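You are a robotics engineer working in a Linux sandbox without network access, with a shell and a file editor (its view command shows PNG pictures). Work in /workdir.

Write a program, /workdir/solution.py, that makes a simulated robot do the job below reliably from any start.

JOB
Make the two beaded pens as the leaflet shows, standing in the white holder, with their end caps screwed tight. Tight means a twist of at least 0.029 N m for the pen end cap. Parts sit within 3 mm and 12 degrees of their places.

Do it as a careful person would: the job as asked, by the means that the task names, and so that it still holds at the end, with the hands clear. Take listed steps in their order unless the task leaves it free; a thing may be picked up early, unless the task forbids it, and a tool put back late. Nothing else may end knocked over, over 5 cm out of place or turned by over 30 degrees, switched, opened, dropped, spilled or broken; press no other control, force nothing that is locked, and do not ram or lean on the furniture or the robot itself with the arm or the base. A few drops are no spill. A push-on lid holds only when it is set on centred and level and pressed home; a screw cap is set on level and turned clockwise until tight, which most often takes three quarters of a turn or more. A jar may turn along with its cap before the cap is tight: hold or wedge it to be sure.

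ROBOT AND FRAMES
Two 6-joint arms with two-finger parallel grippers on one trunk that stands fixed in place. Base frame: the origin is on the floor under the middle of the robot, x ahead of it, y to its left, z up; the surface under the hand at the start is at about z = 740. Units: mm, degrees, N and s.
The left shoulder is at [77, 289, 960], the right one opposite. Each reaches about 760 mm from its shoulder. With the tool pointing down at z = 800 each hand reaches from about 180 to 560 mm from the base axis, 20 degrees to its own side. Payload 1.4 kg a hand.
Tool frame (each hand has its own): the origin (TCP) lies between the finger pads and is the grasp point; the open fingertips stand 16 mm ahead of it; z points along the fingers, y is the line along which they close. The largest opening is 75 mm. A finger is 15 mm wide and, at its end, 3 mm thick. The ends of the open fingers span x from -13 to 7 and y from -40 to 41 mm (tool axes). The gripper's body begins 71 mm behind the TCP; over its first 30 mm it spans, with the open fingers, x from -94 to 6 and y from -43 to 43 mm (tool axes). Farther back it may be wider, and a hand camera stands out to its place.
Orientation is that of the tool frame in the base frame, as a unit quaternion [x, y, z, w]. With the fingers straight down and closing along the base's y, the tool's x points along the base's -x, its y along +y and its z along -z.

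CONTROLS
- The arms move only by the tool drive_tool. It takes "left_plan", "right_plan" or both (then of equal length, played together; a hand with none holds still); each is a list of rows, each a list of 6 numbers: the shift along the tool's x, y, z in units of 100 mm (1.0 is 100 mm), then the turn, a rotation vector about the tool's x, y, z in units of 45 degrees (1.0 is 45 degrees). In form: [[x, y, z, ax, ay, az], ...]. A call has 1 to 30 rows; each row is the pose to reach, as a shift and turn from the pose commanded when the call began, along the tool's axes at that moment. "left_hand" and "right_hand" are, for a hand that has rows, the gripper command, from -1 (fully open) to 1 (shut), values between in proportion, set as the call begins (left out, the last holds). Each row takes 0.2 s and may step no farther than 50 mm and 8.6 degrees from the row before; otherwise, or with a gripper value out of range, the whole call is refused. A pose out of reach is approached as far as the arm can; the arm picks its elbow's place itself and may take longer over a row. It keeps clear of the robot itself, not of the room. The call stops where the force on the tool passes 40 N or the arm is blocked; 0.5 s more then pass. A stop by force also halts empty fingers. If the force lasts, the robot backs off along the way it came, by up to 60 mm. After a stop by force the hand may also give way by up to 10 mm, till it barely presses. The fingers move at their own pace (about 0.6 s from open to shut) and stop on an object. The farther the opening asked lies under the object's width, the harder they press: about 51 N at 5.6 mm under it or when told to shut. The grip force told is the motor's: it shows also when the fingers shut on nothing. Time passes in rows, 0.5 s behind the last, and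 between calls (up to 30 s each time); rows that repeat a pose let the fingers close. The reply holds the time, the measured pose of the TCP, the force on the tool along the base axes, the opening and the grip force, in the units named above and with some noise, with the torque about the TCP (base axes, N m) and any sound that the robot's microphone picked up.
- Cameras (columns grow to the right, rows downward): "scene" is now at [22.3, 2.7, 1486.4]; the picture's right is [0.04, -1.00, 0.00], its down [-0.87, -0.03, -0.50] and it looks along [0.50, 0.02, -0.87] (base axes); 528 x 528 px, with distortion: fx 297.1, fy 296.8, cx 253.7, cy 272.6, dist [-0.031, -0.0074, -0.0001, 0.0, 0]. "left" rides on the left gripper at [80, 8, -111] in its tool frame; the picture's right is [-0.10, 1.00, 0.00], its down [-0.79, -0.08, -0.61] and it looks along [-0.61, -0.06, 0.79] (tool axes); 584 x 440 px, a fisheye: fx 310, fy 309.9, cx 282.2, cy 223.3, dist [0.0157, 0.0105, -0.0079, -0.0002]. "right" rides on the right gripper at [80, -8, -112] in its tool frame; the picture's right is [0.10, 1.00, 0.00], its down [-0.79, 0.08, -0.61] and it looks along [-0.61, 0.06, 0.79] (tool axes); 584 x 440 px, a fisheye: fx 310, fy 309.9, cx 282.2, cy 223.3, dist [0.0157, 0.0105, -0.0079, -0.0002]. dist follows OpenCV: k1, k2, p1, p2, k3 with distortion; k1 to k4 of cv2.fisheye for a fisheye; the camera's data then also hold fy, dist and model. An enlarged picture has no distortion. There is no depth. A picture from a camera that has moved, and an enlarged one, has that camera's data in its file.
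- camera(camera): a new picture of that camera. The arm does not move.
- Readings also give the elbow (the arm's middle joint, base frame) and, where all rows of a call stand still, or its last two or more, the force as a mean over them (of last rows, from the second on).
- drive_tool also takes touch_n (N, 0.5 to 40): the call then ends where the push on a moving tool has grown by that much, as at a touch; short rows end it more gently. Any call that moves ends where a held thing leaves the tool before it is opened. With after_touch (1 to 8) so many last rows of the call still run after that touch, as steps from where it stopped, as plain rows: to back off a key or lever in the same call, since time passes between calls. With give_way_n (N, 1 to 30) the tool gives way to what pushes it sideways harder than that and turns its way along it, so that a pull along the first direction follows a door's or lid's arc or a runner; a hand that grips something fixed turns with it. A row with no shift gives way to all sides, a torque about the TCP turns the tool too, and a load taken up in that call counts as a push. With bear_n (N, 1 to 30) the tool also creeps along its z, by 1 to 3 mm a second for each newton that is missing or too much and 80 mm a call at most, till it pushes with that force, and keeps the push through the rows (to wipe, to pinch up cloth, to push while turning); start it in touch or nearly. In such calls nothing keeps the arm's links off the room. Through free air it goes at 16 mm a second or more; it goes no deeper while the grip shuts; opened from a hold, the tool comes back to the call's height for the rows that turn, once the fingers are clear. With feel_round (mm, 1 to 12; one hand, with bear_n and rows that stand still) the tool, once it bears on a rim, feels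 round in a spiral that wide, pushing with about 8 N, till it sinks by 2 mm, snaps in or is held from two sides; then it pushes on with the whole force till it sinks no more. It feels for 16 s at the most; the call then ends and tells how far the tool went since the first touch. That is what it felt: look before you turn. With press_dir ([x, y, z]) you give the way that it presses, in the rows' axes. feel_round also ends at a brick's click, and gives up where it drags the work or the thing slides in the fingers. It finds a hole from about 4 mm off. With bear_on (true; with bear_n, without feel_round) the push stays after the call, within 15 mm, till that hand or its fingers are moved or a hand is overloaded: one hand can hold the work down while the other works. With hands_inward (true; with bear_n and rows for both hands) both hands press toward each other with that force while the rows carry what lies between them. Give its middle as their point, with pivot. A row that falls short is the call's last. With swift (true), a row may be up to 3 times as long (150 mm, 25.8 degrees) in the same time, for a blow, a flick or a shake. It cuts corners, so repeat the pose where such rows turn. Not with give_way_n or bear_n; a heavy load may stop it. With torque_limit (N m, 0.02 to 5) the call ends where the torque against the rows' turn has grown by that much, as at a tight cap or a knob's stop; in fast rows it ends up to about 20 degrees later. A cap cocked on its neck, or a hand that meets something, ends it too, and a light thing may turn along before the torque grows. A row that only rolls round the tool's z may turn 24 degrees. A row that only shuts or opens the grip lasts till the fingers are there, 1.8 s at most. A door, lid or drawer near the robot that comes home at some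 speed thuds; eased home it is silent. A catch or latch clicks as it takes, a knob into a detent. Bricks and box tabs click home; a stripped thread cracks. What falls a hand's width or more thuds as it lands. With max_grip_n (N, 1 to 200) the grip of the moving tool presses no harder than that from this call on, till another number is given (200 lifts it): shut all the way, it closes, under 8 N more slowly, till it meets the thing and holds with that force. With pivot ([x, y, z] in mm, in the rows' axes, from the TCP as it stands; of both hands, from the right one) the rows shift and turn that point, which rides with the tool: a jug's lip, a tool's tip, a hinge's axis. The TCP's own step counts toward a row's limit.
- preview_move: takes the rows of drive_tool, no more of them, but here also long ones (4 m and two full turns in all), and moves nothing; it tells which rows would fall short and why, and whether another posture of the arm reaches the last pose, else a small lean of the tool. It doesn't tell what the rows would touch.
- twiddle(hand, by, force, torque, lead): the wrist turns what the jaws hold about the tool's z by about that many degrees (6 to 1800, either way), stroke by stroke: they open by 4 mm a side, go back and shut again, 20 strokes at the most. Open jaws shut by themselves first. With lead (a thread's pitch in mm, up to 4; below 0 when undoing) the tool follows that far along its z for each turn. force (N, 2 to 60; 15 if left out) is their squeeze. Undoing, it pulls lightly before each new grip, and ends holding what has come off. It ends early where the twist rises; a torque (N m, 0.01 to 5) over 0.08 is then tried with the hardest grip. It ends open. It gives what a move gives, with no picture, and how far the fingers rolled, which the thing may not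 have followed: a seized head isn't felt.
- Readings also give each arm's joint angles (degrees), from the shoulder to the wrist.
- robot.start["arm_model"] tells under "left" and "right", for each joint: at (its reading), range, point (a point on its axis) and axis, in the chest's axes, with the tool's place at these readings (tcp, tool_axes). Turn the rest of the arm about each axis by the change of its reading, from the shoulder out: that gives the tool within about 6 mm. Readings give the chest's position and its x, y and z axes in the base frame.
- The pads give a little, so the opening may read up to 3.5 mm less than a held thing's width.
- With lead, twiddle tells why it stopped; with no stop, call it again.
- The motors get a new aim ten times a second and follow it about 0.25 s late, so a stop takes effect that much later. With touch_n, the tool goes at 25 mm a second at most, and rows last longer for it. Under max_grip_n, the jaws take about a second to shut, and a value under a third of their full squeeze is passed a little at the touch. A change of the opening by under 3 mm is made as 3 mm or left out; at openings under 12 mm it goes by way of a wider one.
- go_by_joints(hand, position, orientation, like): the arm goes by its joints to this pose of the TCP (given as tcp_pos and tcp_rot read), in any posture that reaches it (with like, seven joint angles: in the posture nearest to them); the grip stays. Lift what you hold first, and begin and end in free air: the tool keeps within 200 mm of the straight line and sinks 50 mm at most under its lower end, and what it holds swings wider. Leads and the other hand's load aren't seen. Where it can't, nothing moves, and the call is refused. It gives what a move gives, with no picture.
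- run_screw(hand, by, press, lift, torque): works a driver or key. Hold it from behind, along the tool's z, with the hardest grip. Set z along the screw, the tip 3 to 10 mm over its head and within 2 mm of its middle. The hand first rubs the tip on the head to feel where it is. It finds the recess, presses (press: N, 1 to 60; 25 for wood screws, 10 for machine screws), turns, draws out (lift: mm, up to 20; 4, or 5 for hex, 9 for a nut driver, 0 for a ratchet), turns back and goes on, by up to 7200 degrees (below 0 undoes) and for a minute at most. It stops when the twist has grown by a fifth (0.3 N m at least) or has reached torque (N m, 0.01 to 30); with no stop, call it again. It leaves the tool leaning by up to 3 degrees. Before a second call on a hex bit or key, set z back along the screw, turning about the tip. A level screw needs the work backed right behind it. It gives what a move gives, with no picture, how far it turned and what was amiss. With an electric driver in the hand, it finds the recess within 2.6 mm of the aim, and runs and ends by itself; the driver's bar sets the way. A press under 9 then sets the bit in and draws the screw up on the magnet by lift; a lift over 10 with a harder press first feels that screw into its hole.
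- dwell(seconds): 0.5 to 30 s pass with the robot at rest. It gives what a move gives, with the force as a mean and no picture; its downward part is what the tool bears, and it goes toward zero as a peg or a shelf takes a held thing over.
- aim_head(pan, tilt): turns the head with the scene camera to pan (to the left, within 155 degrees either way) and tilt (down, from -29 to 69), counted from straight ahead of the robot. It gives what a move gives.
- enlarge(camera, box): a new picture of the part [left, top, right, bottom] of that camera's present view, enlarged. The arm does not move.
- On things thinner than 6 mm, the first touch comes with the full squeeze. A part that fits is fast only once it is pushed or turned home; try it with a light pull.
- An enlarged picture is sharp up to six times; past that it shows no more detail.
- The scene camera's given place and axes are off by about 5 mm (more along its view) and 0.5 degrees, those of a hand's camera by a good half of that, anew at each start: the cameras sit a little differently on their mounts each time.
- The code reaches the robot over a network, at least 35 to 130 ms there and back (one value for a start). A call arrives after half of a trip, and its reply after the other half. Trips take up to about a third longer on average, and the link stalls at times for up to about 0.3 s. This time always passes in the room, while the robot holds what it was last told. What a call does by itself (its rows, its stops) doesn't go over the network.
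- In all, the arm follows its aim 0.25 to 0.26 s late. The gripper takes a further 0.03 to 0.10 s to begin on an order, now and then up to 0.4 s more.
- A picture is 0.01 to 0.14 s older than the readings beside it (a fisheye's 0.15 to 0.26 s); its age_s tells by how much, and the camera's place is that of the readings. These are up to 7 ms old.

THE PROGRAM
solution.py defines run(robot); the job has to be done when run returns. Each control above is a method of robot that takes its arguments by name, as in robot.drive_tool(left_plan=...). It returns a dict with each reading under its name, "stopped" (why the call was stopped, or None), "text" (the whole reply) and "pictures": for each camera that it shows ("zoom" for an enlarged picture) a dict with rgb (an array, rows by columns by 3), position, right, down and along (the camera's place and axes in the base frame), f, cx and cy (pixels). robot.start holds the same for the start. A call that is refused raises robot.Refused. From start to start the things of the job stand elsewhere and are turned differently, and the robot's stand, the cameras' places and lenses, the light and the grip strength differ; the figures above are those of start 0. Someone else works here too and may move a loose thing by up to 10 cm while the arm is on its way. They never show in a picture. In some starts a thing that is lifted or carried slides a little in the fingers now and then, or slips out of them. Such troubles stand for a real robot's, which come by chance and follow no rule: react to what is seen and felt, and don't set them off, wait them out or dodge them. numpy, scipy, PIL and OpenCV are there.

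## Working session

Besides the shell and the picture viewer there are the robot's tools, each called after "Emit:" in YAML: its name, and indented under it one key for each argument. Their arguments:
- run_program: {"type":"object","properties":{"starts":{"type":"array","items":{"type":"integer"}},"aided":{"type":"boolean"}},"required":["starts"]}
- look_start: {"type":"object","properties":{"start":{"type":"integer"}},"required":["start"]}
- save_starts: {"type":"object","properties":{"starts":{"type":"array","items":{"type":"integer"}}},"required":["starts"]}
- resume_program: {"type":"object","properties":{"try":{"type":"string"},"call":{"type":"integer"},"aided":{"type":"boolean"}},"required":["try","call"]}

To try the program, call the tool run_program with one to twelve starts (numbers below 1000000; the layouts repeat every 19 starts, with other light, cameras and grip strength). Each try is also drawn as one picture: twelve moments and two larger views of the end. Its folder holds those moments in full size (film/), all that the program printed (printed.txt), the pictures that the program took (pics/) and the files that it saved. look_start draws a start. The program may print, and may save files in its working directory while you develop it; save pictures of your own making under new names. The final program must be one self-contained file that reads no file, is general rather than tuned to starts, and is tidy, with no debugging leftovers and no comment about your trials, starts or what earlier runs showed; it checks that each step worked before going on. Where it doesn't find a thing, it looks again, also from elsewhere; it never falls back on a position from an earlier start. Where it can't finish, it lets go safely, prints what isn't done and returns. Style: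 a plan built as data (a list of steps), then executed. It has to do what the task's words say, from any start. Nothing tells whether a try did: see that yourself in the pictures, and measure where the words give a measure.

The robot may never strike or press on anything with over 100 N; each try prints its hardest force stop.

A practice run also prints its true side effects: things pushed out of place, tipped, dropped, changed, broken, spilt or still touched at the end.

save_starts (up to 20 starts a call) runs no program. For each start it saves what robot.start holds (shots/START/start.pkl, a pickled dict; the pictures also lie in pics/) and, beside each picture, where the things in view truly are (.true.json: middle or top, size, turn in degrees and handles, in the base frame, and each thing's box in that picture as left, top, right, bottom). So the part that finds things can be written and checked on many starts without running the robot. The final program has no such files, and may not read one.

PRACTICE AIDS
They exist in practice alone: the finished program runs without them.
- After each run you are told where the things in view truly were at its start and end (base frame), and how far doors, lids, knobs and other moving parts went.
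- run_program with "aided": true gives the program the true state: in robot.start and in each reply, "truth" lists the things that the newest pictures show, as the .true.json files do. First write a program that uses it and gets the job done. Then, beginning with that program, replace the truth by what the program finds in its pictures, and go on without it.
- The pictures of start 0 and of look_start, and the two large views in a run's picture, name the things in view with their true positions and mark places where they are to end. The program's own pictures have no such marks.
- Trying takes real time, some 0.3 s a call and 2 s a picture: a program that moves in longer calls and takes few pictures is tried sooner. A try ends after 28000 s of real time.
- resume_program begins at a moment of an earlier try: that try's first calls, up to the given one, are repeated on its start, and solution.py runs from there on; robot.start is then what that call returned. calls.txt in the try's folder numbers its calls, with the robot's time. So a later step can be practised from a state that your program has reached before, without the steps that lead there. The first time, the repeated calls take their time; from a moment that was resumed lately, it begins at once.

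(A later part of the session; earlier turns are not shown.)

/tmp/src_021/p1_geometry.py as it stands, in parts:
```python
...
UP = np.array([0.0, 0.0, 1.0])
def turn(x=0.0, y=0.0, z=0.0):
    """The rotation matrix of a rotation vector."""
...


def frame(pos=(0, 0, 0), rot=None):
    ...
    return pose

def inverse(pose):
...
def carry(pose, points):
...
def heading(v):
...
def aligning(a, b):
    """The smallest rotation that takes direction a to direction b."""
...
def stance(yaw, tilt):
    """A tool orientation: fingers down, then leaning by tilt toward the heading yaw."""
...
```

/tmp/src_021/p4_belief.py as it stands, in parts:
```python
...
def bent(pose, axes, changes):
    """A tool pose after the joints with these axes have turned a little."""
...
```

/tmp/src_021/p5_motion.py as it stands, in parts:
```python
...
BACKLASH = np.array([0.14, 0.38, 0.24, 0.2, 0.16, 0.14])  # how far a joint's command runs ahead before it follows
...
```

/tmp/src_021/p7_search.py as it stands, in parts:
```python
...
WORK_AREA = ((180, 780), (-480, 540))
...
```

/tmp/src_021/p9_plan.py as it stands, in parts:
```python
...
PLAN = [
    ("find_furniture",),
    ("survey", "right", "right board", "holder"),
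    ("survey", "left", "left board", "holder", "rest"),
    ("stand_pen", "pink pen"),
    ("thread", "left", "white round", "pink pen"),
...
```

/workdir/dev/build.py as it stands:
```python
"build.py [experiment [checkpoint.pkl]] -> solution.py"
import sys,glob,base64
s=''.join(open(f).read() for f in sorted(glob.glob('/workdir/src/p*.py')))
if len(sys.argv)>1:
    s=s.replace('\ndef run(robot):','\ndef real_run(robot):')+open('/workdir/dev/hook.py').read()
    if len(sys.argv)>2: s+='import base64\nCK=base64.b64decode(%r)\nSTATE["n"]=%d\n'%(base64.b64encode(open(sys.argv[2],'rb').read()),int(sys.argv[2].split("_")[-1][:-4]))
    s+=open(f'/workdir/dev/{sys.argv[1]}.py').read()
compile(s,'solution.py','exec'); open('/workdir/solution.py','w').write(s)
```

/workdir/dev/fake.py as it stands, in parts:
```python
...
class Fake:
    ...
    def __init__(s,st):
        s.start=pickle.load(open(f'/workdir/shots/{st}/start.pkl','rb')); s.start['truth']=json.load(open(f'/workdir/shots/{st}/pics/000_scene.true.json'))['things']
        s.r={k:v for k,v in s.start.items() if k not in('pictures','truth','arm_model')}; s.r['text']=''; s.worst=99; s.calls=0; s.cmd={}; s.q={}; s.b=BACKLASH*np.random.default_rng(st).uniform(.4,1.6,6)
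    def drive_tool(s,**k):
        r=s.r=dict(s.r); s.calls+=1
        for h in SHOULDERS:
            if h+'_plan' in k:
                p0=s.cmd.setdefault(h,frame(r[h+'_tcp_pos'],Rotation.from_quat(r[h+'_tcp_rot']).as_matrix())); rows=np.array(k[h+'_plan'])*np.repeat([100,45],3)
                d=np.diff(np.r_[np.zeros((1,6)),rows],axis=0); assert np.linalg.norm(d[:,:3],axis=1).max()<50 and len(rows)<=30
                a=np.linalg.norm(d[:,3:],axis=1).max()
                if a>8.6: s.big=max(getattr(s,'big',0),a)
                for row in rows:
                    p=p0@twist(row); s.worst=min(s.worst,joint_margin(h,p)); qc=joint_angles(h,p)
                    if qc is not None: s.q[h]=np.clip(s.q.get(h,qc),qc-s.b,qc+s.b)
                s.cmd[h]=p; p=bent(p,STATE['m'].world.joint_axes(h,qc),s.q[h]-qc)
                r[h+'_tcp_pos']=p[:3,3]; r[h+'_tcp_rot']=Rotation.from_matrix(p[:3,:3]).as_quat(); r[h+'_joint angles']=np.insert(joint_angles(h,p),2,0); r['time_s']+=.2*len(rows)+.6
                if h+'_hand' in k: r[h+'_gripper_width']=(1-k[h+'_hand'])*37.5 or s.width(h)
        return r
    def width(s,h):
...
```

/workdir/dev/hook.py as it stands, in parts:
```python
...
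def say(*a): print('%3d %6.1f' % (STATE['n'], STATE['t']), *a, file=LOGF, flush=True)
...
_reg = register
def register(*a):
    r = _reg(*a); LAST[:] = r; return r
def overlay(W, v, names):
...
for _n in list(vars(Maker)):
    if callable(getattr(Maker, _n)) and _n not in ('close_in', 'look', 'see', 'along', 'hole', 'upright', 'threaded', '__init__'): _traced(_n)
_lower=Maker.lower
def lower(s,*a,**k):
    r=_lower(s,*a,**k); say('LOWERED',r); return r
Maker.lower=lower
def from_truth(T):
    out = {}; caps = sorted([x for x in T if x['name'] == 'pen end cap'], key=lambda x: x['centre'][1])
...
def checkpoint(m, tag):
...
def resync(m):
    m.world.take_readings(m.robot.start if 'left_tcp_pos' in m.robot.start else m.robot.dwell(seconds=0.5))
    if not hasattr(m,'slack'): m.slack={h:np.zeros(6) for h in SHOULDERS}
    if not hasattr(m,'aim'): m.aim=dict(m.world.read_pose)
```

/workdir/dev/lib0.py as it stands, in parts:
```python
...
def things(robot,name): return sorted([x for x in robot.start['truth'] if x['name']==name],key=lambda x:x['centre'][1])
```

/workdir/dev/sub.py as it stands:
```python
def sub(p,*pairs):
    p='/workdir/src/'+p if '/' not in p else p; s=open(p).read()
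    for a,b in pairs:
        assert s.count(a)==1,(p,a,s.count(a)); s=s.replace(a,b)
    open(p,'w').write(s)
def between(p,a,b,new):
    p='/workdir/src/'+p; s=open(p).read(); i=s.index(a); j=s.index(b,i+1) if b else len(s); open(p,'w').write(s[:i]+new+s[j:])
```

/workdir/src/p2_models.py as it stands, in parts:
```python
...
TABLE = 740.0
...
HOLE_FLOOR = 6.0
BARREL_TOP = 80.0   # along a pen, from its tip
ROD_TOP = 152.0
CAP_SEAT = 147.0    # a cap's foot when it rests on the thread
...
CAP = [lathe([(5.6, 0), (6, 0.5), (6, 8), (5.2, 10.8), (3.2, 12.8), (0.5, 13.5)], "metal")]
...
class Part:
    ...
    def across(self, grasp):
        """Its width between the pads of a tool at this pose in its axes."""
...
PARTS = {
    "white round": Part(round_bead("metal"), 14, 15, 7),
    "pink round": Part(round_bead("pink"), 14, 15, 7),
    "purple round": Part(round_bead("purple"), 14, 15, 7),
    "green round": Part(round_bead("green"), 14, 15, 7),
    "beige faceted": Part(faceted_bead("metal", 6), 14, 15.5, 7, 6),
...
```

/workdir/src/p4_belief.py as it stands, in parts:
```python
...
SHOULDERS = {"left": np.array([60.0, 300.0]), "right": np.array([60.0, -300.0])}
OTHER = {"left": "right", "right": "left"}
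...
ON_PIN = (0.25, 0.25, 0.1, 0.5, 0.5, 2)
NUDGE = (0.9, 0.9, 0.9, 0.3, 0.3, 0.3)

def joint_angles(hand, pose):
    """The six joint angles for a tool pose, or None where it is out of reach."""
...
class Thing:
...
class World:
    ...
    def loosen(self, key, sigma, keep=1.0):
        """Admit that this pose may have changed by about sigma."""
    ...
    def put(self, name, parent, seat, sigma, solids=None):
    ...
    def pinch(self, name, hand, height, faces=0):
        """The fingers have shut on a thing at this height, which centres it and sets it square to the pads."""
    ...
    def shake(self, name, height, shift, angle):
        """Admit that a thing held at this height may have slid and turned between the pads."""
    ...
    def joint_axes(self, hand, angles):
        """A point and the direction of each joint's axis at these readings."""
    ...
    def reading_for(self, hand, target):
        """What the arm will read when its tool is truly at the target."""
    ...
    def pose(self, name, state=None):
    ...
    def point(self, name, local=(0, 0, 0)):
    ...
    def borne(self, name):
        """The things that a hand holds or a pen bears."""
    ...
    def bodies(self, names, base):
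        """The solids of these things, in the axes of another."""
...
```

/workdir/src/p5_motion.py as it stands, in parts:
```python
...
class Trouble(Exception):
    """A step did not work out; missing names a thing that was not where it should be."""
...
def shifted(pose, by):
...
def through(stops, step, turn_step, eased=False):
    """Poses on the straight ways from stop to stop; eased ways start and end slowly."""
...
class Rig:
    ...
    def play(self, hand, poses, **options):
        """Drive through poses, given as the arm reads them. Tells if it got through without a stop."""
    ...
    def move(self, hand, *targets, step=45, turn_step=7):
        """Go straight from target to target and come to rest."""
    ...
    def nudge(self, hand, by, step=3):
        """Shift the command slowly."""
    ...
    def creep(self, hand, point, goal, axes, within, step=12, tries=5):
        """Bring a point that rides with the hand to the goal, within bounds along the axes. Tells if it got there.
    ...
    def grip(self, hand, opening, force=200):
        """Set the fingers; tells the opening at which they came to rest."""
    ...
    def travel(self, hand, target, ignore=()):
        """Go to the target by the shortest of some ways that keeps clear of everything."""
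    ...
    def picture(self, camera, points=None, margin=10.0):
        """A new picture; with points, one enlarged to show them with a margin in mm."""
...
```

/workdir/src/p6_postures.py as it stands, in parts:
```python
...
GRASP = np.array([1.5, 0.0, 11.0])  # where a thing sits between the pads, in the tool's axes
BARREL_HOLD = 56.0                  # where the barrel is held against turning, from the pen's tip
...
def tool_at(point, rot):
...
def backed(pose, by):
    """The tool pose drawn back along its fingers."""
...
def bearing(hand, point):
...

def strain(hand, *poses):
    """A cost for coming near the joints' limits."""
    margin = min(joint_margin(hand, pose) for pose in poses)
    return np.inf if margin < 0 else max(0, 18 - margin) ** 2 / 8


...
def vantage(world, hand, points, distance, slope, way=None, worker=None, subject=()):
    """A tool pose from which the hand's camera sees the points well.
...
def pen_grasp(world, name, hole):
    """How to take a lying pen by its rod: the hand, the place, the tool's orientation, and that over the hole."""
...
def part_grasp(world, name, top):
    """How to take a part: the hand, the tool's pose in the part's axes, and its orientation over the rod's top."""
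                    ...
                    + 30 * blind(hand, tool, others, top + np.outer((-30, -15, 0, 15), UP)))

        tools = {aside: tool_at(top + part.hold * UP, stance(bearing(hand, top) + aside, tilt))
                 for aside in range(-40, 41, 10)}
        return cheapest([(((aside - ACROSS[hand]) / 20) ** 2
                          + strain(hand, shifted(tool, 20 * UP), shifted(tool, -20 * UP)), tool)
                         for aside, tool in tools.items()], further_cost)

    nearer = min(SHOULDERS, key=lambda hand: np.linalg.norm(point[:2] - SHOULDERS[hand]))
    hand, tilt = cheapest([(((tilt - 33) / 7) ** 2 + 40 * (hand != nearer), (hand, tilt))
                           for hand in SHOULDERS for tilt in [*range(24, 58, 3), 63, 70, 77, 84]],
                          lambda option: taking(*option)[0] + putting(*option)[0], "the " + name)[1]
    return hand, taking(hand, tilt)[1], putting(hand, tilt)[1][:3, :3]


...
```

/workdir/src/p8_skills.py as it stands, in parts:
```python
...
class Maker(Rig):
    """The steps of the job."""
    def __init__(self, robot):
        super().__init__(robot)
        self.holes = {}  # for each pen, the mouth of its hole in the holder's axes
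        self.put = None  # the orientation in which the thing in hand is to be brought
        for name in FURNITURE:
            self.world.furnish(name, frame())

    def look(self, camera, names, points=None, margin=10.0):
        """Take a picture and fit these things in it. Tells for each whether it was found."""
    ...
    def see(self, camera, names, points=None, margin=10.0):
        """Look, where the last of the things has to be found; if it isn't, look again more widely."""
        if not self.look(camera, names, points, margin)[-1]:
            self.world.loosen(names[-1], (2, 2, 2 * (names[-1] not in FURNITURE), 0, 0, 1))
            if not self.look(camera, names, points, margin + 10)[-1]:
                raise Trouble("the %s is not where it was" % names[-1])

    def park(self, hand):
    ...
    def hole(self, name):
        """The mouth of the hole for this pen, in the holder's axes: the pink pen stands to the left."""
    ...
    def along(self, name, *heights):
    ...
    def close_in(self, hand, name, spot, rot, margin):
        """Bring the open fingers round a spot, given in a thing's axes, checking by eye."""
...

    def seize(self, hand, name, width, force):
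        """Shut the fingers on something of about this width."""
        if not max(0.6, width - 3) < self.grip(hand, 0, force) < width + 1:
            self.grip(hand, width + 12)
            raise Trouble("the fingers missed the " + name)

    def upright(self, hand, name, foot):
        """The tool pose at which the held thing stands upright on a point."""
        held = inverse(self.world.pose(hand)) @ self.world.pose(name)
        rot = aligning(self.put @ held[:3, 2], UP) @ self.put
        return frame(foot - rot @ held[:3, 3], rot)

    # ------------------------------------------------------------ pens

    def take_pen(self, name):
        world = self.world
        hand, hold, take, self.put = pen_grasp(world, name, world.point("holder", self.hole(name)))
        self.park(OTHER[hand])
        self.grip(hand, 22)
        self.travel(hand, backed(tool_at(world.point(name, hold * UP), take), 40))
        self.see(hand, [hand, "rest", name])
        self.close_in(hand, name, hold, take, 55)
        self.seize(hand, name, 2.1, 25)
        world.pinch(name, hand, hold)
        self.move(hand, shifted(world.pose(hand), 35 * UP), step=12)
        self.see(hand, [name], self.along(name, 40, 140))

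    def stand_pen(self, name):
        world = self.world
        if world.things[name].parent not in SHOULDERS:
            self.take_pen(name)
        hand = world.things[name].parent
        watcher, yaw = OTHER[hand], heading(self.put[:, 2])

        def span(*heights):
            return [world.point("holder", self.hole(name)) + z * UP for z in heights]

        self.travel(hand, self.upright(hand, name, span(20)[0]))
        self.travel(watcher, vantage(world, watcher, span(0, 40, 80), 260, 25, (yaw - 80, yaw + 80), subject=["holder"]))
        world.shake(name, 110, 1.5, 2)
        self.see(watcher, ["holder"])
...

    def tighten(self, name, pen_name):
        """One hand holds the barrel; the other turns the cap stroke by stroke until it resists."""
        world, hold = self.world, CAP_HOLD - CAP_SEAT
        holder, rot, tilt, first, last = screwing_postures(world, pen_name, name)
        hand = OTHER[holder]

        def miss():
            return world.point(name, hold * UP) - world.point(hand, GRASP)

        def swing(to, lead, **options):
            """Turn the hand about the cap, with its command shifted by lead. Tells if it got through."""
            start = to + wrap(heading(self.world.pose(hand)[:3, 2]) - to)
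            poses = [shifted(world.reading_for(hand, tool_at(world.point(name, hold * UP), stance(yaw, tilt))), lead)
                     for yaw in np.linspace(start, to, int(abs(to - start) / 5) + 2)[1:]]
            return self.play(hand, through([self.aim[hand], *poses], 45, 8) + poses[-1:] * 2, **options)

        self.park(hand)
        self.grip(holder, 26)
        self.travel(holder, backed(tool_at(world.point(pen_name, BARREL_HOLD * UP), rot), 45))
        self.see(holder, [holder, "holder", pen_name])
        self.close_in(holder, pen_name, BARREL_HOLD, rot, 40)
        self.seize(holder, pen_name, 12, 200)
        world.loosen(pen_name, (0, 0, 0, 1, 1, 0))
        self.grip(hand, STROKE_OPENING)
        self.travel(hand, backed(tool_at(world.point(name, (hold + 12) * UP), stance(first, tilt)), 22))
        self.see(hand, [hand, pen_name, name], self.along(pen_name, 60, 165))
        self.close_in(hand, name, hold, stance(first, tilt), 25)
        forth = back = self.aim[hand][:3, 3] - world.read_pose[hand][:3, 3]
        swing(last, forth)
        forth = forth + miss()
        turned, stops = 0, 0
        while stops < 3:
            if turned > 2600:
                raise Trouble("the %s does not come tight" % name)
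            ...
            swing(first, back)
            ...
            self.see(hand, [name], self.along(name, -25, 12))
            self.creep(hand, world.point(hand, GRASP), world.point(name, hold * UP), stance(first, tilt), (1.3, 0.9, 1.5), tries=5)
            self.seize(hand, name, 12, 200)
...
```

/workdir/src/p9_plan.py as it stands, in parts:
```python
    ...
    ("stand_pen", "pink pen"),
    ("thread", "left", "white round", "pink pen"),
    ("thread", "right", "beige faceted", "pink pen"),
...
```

```bash
cd /workdir; cat > /tmp/e2.py <<'E'
exec(open('dev/sub.py').read())
between('p8_skills.py','    def seize(','    def tighten(','''    def seize(self, hand, name, width, force):
        """Shut the fingers on something of about this width."""
        if not max(EMPTY, width - 3) < self.grip(hand, 0, force) < width + 1.5:
            self.grip(hand, width + 12)
            raise Trouble("the fingers missed the " + name)

    def upright(self, hand, name, foot):
        """The tool pose at which the held thing stands upright on a point."""
        held = inverse(self.world.pose(hand)) @ self.world.pose(name)
        rot = aligning(self.put @ held[:3, 2], UP) @ self.put
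        return frame(foot - rot @ held[:3, 3], rot)

    def lean(self, name):
        return np.degrees(np.arccos(min(1, self.world.pose(name)[2, 2])))

    def inspect(self, name):
        """See with the nearer hand that a thing is where it is believed to be."""
        world = self.world
        parent, points = world.things[name].parent, [solid.middle for solid in world.bodies([name], name)]
        points, hand = carry(world.pose(name), points), nearer_hand(world.point(name))
        self.park(OTHER[hand])
        self.travel(hand, vantage(world, hand, points, 200, 30, subject=[name, parent]))
        self.see(hand, [hand, parent, name], points, 80)

    # ------------------------------------------------------------ pens

    def take_pen(self, name):
        world = self.world
        hand, hold, take, self.put = pen_grasp(world, name, world.point("holder", self.hole(name)))
        self.park(OTHER[hand])
        self.grip(hand, 22)
        self.travel(hand, backed(tool_at(world.point(name, hold * UP), take), 40))
        self.see(hand, [hand, world.things[name].parent or name])
        self.see(hand, [name], self.along(name, 20, 140), 30)
        self.close_in(hand, name, hold * UP, take, 55)
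        self.seize(hand, name, 2.1, 25)
        self.taken = world.pose(hand)
        world.pinch(name, hand, hold)
        self.move(hand, shifted(world.pose(hand), 35 * UP), step=12)
        self.see(hand, [name], self.along(name, 40, 140))

    def stand_pen(self, name):
        world = self.world
        if world.things[name].parent == "holder":
            return self.inspect(name)
        if world.things[name].parent not in SHOULDERS:
            self.take_pen(name)
        hand = world.things[name].parent
        watcher, yaw = OTHER[hand], heading(self.put[:, 2])

        def span(*heights):
            return [world.point("holder", self.hole(name)) + z * UP for z in heights]

        self.travel(hand, self.upright(hand, name, span(20)[0]))
        self.travel(watcher, vantage(world, watcher, span(0, 40, 80), 260, 25, (yaw - 80, yaw + 80), subject=["holder"]))
        world.shake(name, 110, 1.5, 2)
        self.see(watcher, ["holder"])
        self.look(hand, [name])
        for height in (10, 5, 5, 5, 5, 5, 5, 5):
            self.see(watcher, ["holder", name], span(-10, 130))
            self.look(hand, [name], self.along(name, 40, 140))
            tip = world.point(name) - span(0)[0]
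            if self.lean(name) > 2.5 or tip[2] > 13:
                self.move(hand, self.upright(hand, name, span(height)[0]), step=4)
            elif np.linalg.norm(tip[:2]) > 1.6:
                self.creep(hand, world.point(name), span(height)[0], np.eye(3), (1, 1, 3), tries=3)
            else:
                break
        if not self.creep(hand, world.point(name), span(-23)[0], np.eye(3), (2.5, 2.5, 3.5), step=9, tries=7):
            raise Trouble("the %s does not go into its hole" % name)
        self.grip(hand, 30)
        world.put(name, "holder", frame((*self.hole(name)[:2], HOLE_FLOOR)), IN_HOLE)
        self.move(hand, backed(world.pose(hand), 45))
        self.see(watcher, ["holder", name], span(-10, 130))

    # ------------------------------------------------------------ beads and caps

    def take_part(self, name, pen_name):
        world, part = self.world, PARTS[name]
        hand, grasp, self.put = part_grasp(world, name, world.point(pen_name, ROD_TOP * UP))
        self.park(OTHER[hand])
        self.grip(hand, part.across(grasp) + 12)
        self.travel(hand, shifted(backed(world.pose(name) @ grasp, 35), 10 * UP))
        self.see(hand, [hand, world.things[name].parent or name])
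        self.close_in(hand, name, carry(grasp, GRASP), (world.pose(name) @ grasp)[:3, :3], 30)
        self.seize(hand, name, part.across(grasp), 15)
        self.look(hand, [name], self.along(name, part.hold), 20)
        self.taken = world.pose(hand)
        world.pinch(name, hand, part.hold, part.faces)
        self.move(hand, shifted(world.pose(hand), 25 * UP), step=5)
        self.look(hand, [name], self.along(name, part.hold), 20)

    def watch(self, name, pen_name, low=-20, high=20):
        """Look at a held part and the rod with both hands' cameras. Tells where its foot is from the rod's top."""
        world, hand = self.world, self.world.things[name].parent
        span = self.along(pen_name, ROD_TOP + low, ROD_TOP + high)
        for margin in (10, 25):
            seen = np.array([self.look(camera, [pen_name, name], span, margin) for camera in (OTHER[hand], hand)])
            if seen[0, 0] and seen[:, 1].any():
                return world.point(name) - world.point(pen_name, ROD_TOP * UP)
            world.loosen(pen_name, (0, 0, 0, 1, 1, 0))
            world.shake(name, PARTS[name].hold, 2.5, 5)
        raise Trouble("the %s is not to be seen at the rod" % name)

    def bring(self, name, pen_name):
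        """Bring a part over the rod's top, with the other hand's camera watching from the side."""
        world = self.world
        if world.things[name].parent not in SHOULDERS:
            self.take_part(name, pen_name)
        hand, yaw = world.things[name].parent, heading(self.put[:, 2])
        span = self.along(pen_name, *ROD_TOP + np.array([-40, -20, 0, 10]))
        self.travel(hand, self.upright(hand, name, span[2] + 16 * UP))
        self.travel(OTHER[hand], vantage(world, OTHER[hand], span, 225, 15, (yaw - 100, yaw + 100),
                                         (self.upright(hand, name, span[2]), world.opening[hand]),
                                         [pen_name, *world.borne(pen_name)]))
        world.loosen(pen_name, (0, 0, 0, 0.5, 0.5, 0))
        world.shake(name, PARTS[name].hold, 1.2, 1.5)
        self.watch(name, pen_name, -110, 30)
        return hand

    def guide(self, hand, name, pen_name, foot, within, **options):
        """Creep till a part's foot is at this place from the rod's top."""
        goal = self.world.point(pen_name, ROD_TOP * UP) + foot
        return self.creep(hand, self.world.point(name), goal, np.eye(3), within, **options)

    def enter(self, hand, name, pen_name):
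        """Lower a part round the rod's top; where it catches on it, lift it and try a little aside."""
        world = self.world
        for aside in [(0, 0)] * 2 + [0.8 * turn(z=yaw)[:2, 0] for yaw in range(0, 720, 144)]:
            for _ in range(3):
                if self.lean(name) > 4:
                    self.move(hand, self.upright(hand, name, world.point(pen_name, ROD_TOP * UP) + 8 * UP), step=3)
                self.guide(hand, name, pen_name, np.r_[aside, 4.5], (0.7, 0.7, 2.5))
                foot = self.watch(name, pen_name)
                if np.linalg.norm(foot[:2] - aside) < 1 and foot[2] < 8:
                    break
            above = self.aim[hand][:3, 3]
            self.guide(hand, name, pen_name, np.r_[aside, -5.5], (1.3, 1.3, 2), tries=3, step=9)
            foot = self.watch(name, pen_name, -30, 15)
            if foot[2] < -2.8 and np.linalg.norm(foot[:2]) < 2.5:
                return
            self.nudge(hand, above + 2 * UP - self.aim[hand][:3, 3])
            world.loosen(pen_name, (0, 0, 0, 0.5, 0.5, 0))
            world.shake(name, PARTS[name].hold, 1, 3)
            self.watch(name, pen_name)
        raise Trouble("the %s does not go over the rod" % name)

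    def seat(self, name, pen_name):
        """Enter a part as resting on what the pen bears so far."""
        world = self.world
        height = CAP_SEAT if PARTS[name].solids is CAP else BARREL_TOP + sum(PARTS[n].height for n in world.borne(pen_name))
        spin = heading((inverse(world.pose(pen_name)) @ world.pose(name))[:2, 0])
        world.put(name, pen_name, frame(height * UP, turn(z=spin)), (0.4, 0.4, 0.4, 2, 2, 15))

    def thread(self, name, pen_name):
        """Put a bead on the rod, or the cap on its thread."""
        world = self.world
        if world.things[name].parent == pen_name:
            return self.inspect(name)
        hand = self.bring(name, pen_name)
        self.enter(hand, name, pen_name)
        if PARTS[name].solids is not CAP:
            self.guide(hand, name, pen_name, -14 * UP, (2, 2, 3), tries=3)
        self.grip(hand, world.opening[hand] + 19)
        self.seat(name, pen_name)
        self.move(hand, backed(world.pose(hand), 50))
        self.see(OTHER[hand], [pen_name, name], self.along(pen_name, 60, 160))

''')
sub('p8_skills.py',
 ("self.close_in(holder, pen_name, BARREL_HOLD, rot, 40)","self.close_in(holder, pen_name, BARREL_HOLD * UP, rot, 40)"),
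 ("self.close_in(hand, name, hold, stance(first, tilt), 25)","self.close_in(hand, name, hold * UP, stance(first, tilt), 25)"),
 ("int(abs(to - start) / 5) + 2","int(abs(to - start) / 7) + 2"),
 ("stance(first, tilt), (1.3, 0.9, 1.5), tries=5)","stance(first, tilt), (2, 1.3, 2), tries=4)"),
 ("        self.put = None  # the orientation in which the thing in hand is to be brought\n",
  "        self.put = None  # the orientation in which the thing in hand is to be brought\n        self.taken = None  # the pose in which the hand took it\n"),
 ('''is not where it was" % names[-1])''','''is not where it was" % names[-1], names[-1])'''))
sub('p4_belief.py',("NUDGE = (0.9,","IN_HOLE = (0.2, 0.2, 0.3, 0.8, 0.8, 0.01)\nNUDGE = (0.9,"))
sub('p6_postures.py',("def strain(",'''def nearer_hand(point):
    return min(SHOULDERS, key=lambda hand: np.linalg.norm(point[:2] - SHOULDERS[hand]))


def strain('''),("    nearer = min(SHOULDERS, key=lambda hand: np.linalg.norm(point[:2] - SHOULDERS[hand]))\n",""),("hand != nearer)","hand != nearer_hand(point))"))
s=open('src/p9_plan.py').read()
import re
s=re.sub(r'\("(thread|set_cap)", "(left|right)", ','("thread", ',s); open('src/p9_plan.py','w').write(s)
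sub('/workdir/dev/hook.py',('''_lower=Maker.lower
def lower(s,*a,**k):
    r=_lower(s,*a,**k); say('LOWERED',r); return r
Maker.lower=lower
''','''_watch=Maker.watch
def watch(s,*a,**k):
    r=_watch(s,*a,**k); say('WATCHED',r,'lean %.1f'%s.lean(a[0])); return r
Maker.watch=watch
'''),("'threaded', '__init__')","'lean', 'watch', 'guide', '__init__')"),("    if not hasattr(m,'slack'): m.slack={h:np.zeros(6) for h in SHOULDERS}\n",""),
 ("def register(*a):\n    r = _reg(*a); LAST[:] = r; return r","def register(*a, **k):\n    r = _reg(*a, **k)\n    if k: say('      plain %.2f against %.2f' % (r[2], LAST[2]))\n    if not k or r[2] > max(0.7, LAST[2] + 0.15): LAST[:] = r\n    return r"))
sub('/workdir/dev/fake.py',("s.q={}; s.b=BACKLASH*np.random.default_rng(st).uniform(.4,1.6,6)","s.rng=np.random.default_rng(st)"),
 ("; qc=joint_angles(h,p)\n                    if qc is not None: s.q[h]=np.clip(s.q.get(h,qc),qc-s.b,qc+s.b)",""),
 ("p=bent(p,STATE['m'].world.joint_axes(h,qc),s.q[h]-qc)","p=shifted(p,s.rng.standard_normal(3)*[.5,.5,1.2])"))
E
python3 /tmp/e2.py; python3 dev/build.py x4; time bash dev/dry.sh
```

```text
0 margin 2 calls 284 pics 160 sim 546 cpu 19  []
1 margin 4 calls 271 pics 156 sim 534 cpu 19  []
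2 margin 7 calls 284 pics 159 sim 536 cpu 23  []
3 margin 6 calls 281 pics 157 sim 546 cpu 18  []
4 margin 7 calls 276 pics 157 sim 540 cpu 17  [('screw teal pen', 33)]
   LIMIT left -2 0/2 ['tighten', 'move', 'drive'] [ 24.  61.  28.  72.  52. -62.]
5 margin -2 calls 278 pics 156 sim 532 cpu 22  [('screw teal pen', 42)]
6 margin 3 calls 276 pics 155 sim 545 cpu 22  [('screw teal pen', 107)]
7 margin 3 calls 279 pics 157 sim 543 cpu 16  [('screw teal pen', 56)]
8 margin 2 calls 276 pics 156 sim 543 cpu 18  []
9 margin 11 calls 267 pics 155 sim 539 cpu 17  [('the blue star', 26)]
10 margin 13 calls 296 pics 161 sim 564 cpu 18  [('screw teal pen', 39)]
11 margin 3 calls 279 pics 158 sim 538 cpu 21  []
12 margin 6 calls 282 pics 158 sim 542 cpu 21  []
13 margin 5 calls 277 pics 157 sim 546 cpu 19  [('screw teal pen', 33)]
14 margin 4 calls 292 pics 160 sim 554 cpu 18  []
15 margin 4 calls 267 pics 156 sim 552 cpu 21  []
16 margin 11 calls 282 pics 155 sim 559 cpu 17  []
17 margin 8 calls 292 pics 160 sim 560 cpu 16  []
18 margin 0 calls 285 pics 161 sim 550 cpu 17  [('screw teal pen', 22)]
real	3m11.531s
user	5m58.550s
sys	0m0.327s
```

```bash
cd /workdir; python3 - <<'E'
exec(open('dev/sub.py').read())
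sub('p8_skills.py',('''        if PARTS[name].solids is not CAP:
            self.guide(hand, name, pen_name, -14 * UP, (2, 2, 3), tries=3)
''','''        depth, within = (6, 1.6) if PARTS[name].solids is CAP else (14, 3)
        self.guide(hand, name, pen_name, -depth * UP, (2, 2, within), tries=3)
'''))
E
cat > dev/x7.py <<'E'
def main(robot):
    m=Maker(robot); W=m.world
    seed=int(abs(robot.start['left_tcp_pos'][0]*10+robot.start['pictures']['scene']['f']*1000))%100000; rng=np.random.default_rng(seed)
    for skill,*a in PLAN[:3]: getattr(m,skill)(*a)
    checkpoint(m,'surveyed')
    things=[rng.choice(['white round','pink round','purple round','green round']),rng.choice(['beige faceted','orange faceted','left cap','right cap']),rng.choice(['blue star','yellow flower','left cap','right cap','white round'])]
    things=list(dict.fromkeys(str(t) for t in things))
    overview=lambda: m.picture("scene", [(*corner, TABLE) for corner in itertools.product(*WORK_AREA)], 0)
    prev=None
    for name in [str(rng.choice(['pink pen','teal pen']))]+things:
      try:
        before=robot.camera(camera='scene')['truth']
        top=W.point('holder',m.hole('pink pen'))
        if name in PARTS:
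            old=W.things['pink pen']; W.things['pink pen']=Thing('holder',frame((*m.hole('pink pen')[:2],HOLE_FLOOR)),old.solids)
            try: m.take_part(name,'pink pen')
            finally: W.things['pink pen']=old
            top=top+134*UP
        else: m.take_pen(name); top=top+20*UP
        hand=W.things[name].parent
        way=[]; mv=m.move; m.move=lambda h,*t,**k: way.extend(t); aim=m.aim[hand]
        try: m.travel(hand,m.upright(hand,name,top))
        finally: del m.move; m.aim[hand]=aim
        poses=through([aim]+[W.reading_for(hand,t) for t in way],45,7,eased=True)
        k=int(np.clip(rng.choice([0.15,0.3,0.5,0.75,1.0])*len(poses),1,len(poses)-(name not in PARTS)*4))
        m.play(hand,poses[:k]); w=W.opening[hand]
        say('DROP',name,k,len(poses),W.point(name))
        print('DROP',name,'%d/%d'%(k,len(poses)),W.point(name).round(),end=' ')
        m.play(hand,(poses[k:k+2] or poses[-1:]),max_grip_n=200,**{hand+'_hand':1-2*(w+8)/75})
        W.put(name,None,frame((0,0,-500)),np.zeros(6))
        robot.dwell(seconds=1.5)
        m.move(hand,shifted(W.pose(hand),20*UP))
        for h in SHOULDERS: m.park(h)
        checkpoint(m,'dropped '+name); overview(); after=REC[-1][2]['truth']; after=robot.camera(camera='scene')['truth']
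        new=[t for t in after if 'leaflet' not in t['name'] and min([np.linalg.norm(np.array(t['centre'])-b['centre']) for b in before if b['name']==t['name']] or [99])>3]
        say('NEW',new); print([(t['name'],t['centre'],t.get('tilt')) for t in new])
        new=[t for t in new if t['name'].split()[-1] in('bead','cap','pen')]
        if not new or new[0]['centre'][2]<730: continue
        c=np.array(new[0]['centre'],float); m.picture('scene',[c],100); h=nearer_hand(c); mg=30 if name in PARTS else 100
        for off in (-35,35):
            m.travel(h,vantage(W,h,[c],190,60,(bearing(h,c)+off,)))
            checkpoint(m,'view '+name); m.picture(h); m.picture(h,[c],mg)
      except Trouble as e:
        say('TROUBLE',e); print(name,e)
        for h in SHOULDERS: m.aim[h]=W.read_pose[h]
        if any(W.borne(h) for h in SHOULDERS): break
E
python3 dev/build.py x7
```

```text
(no output)
```

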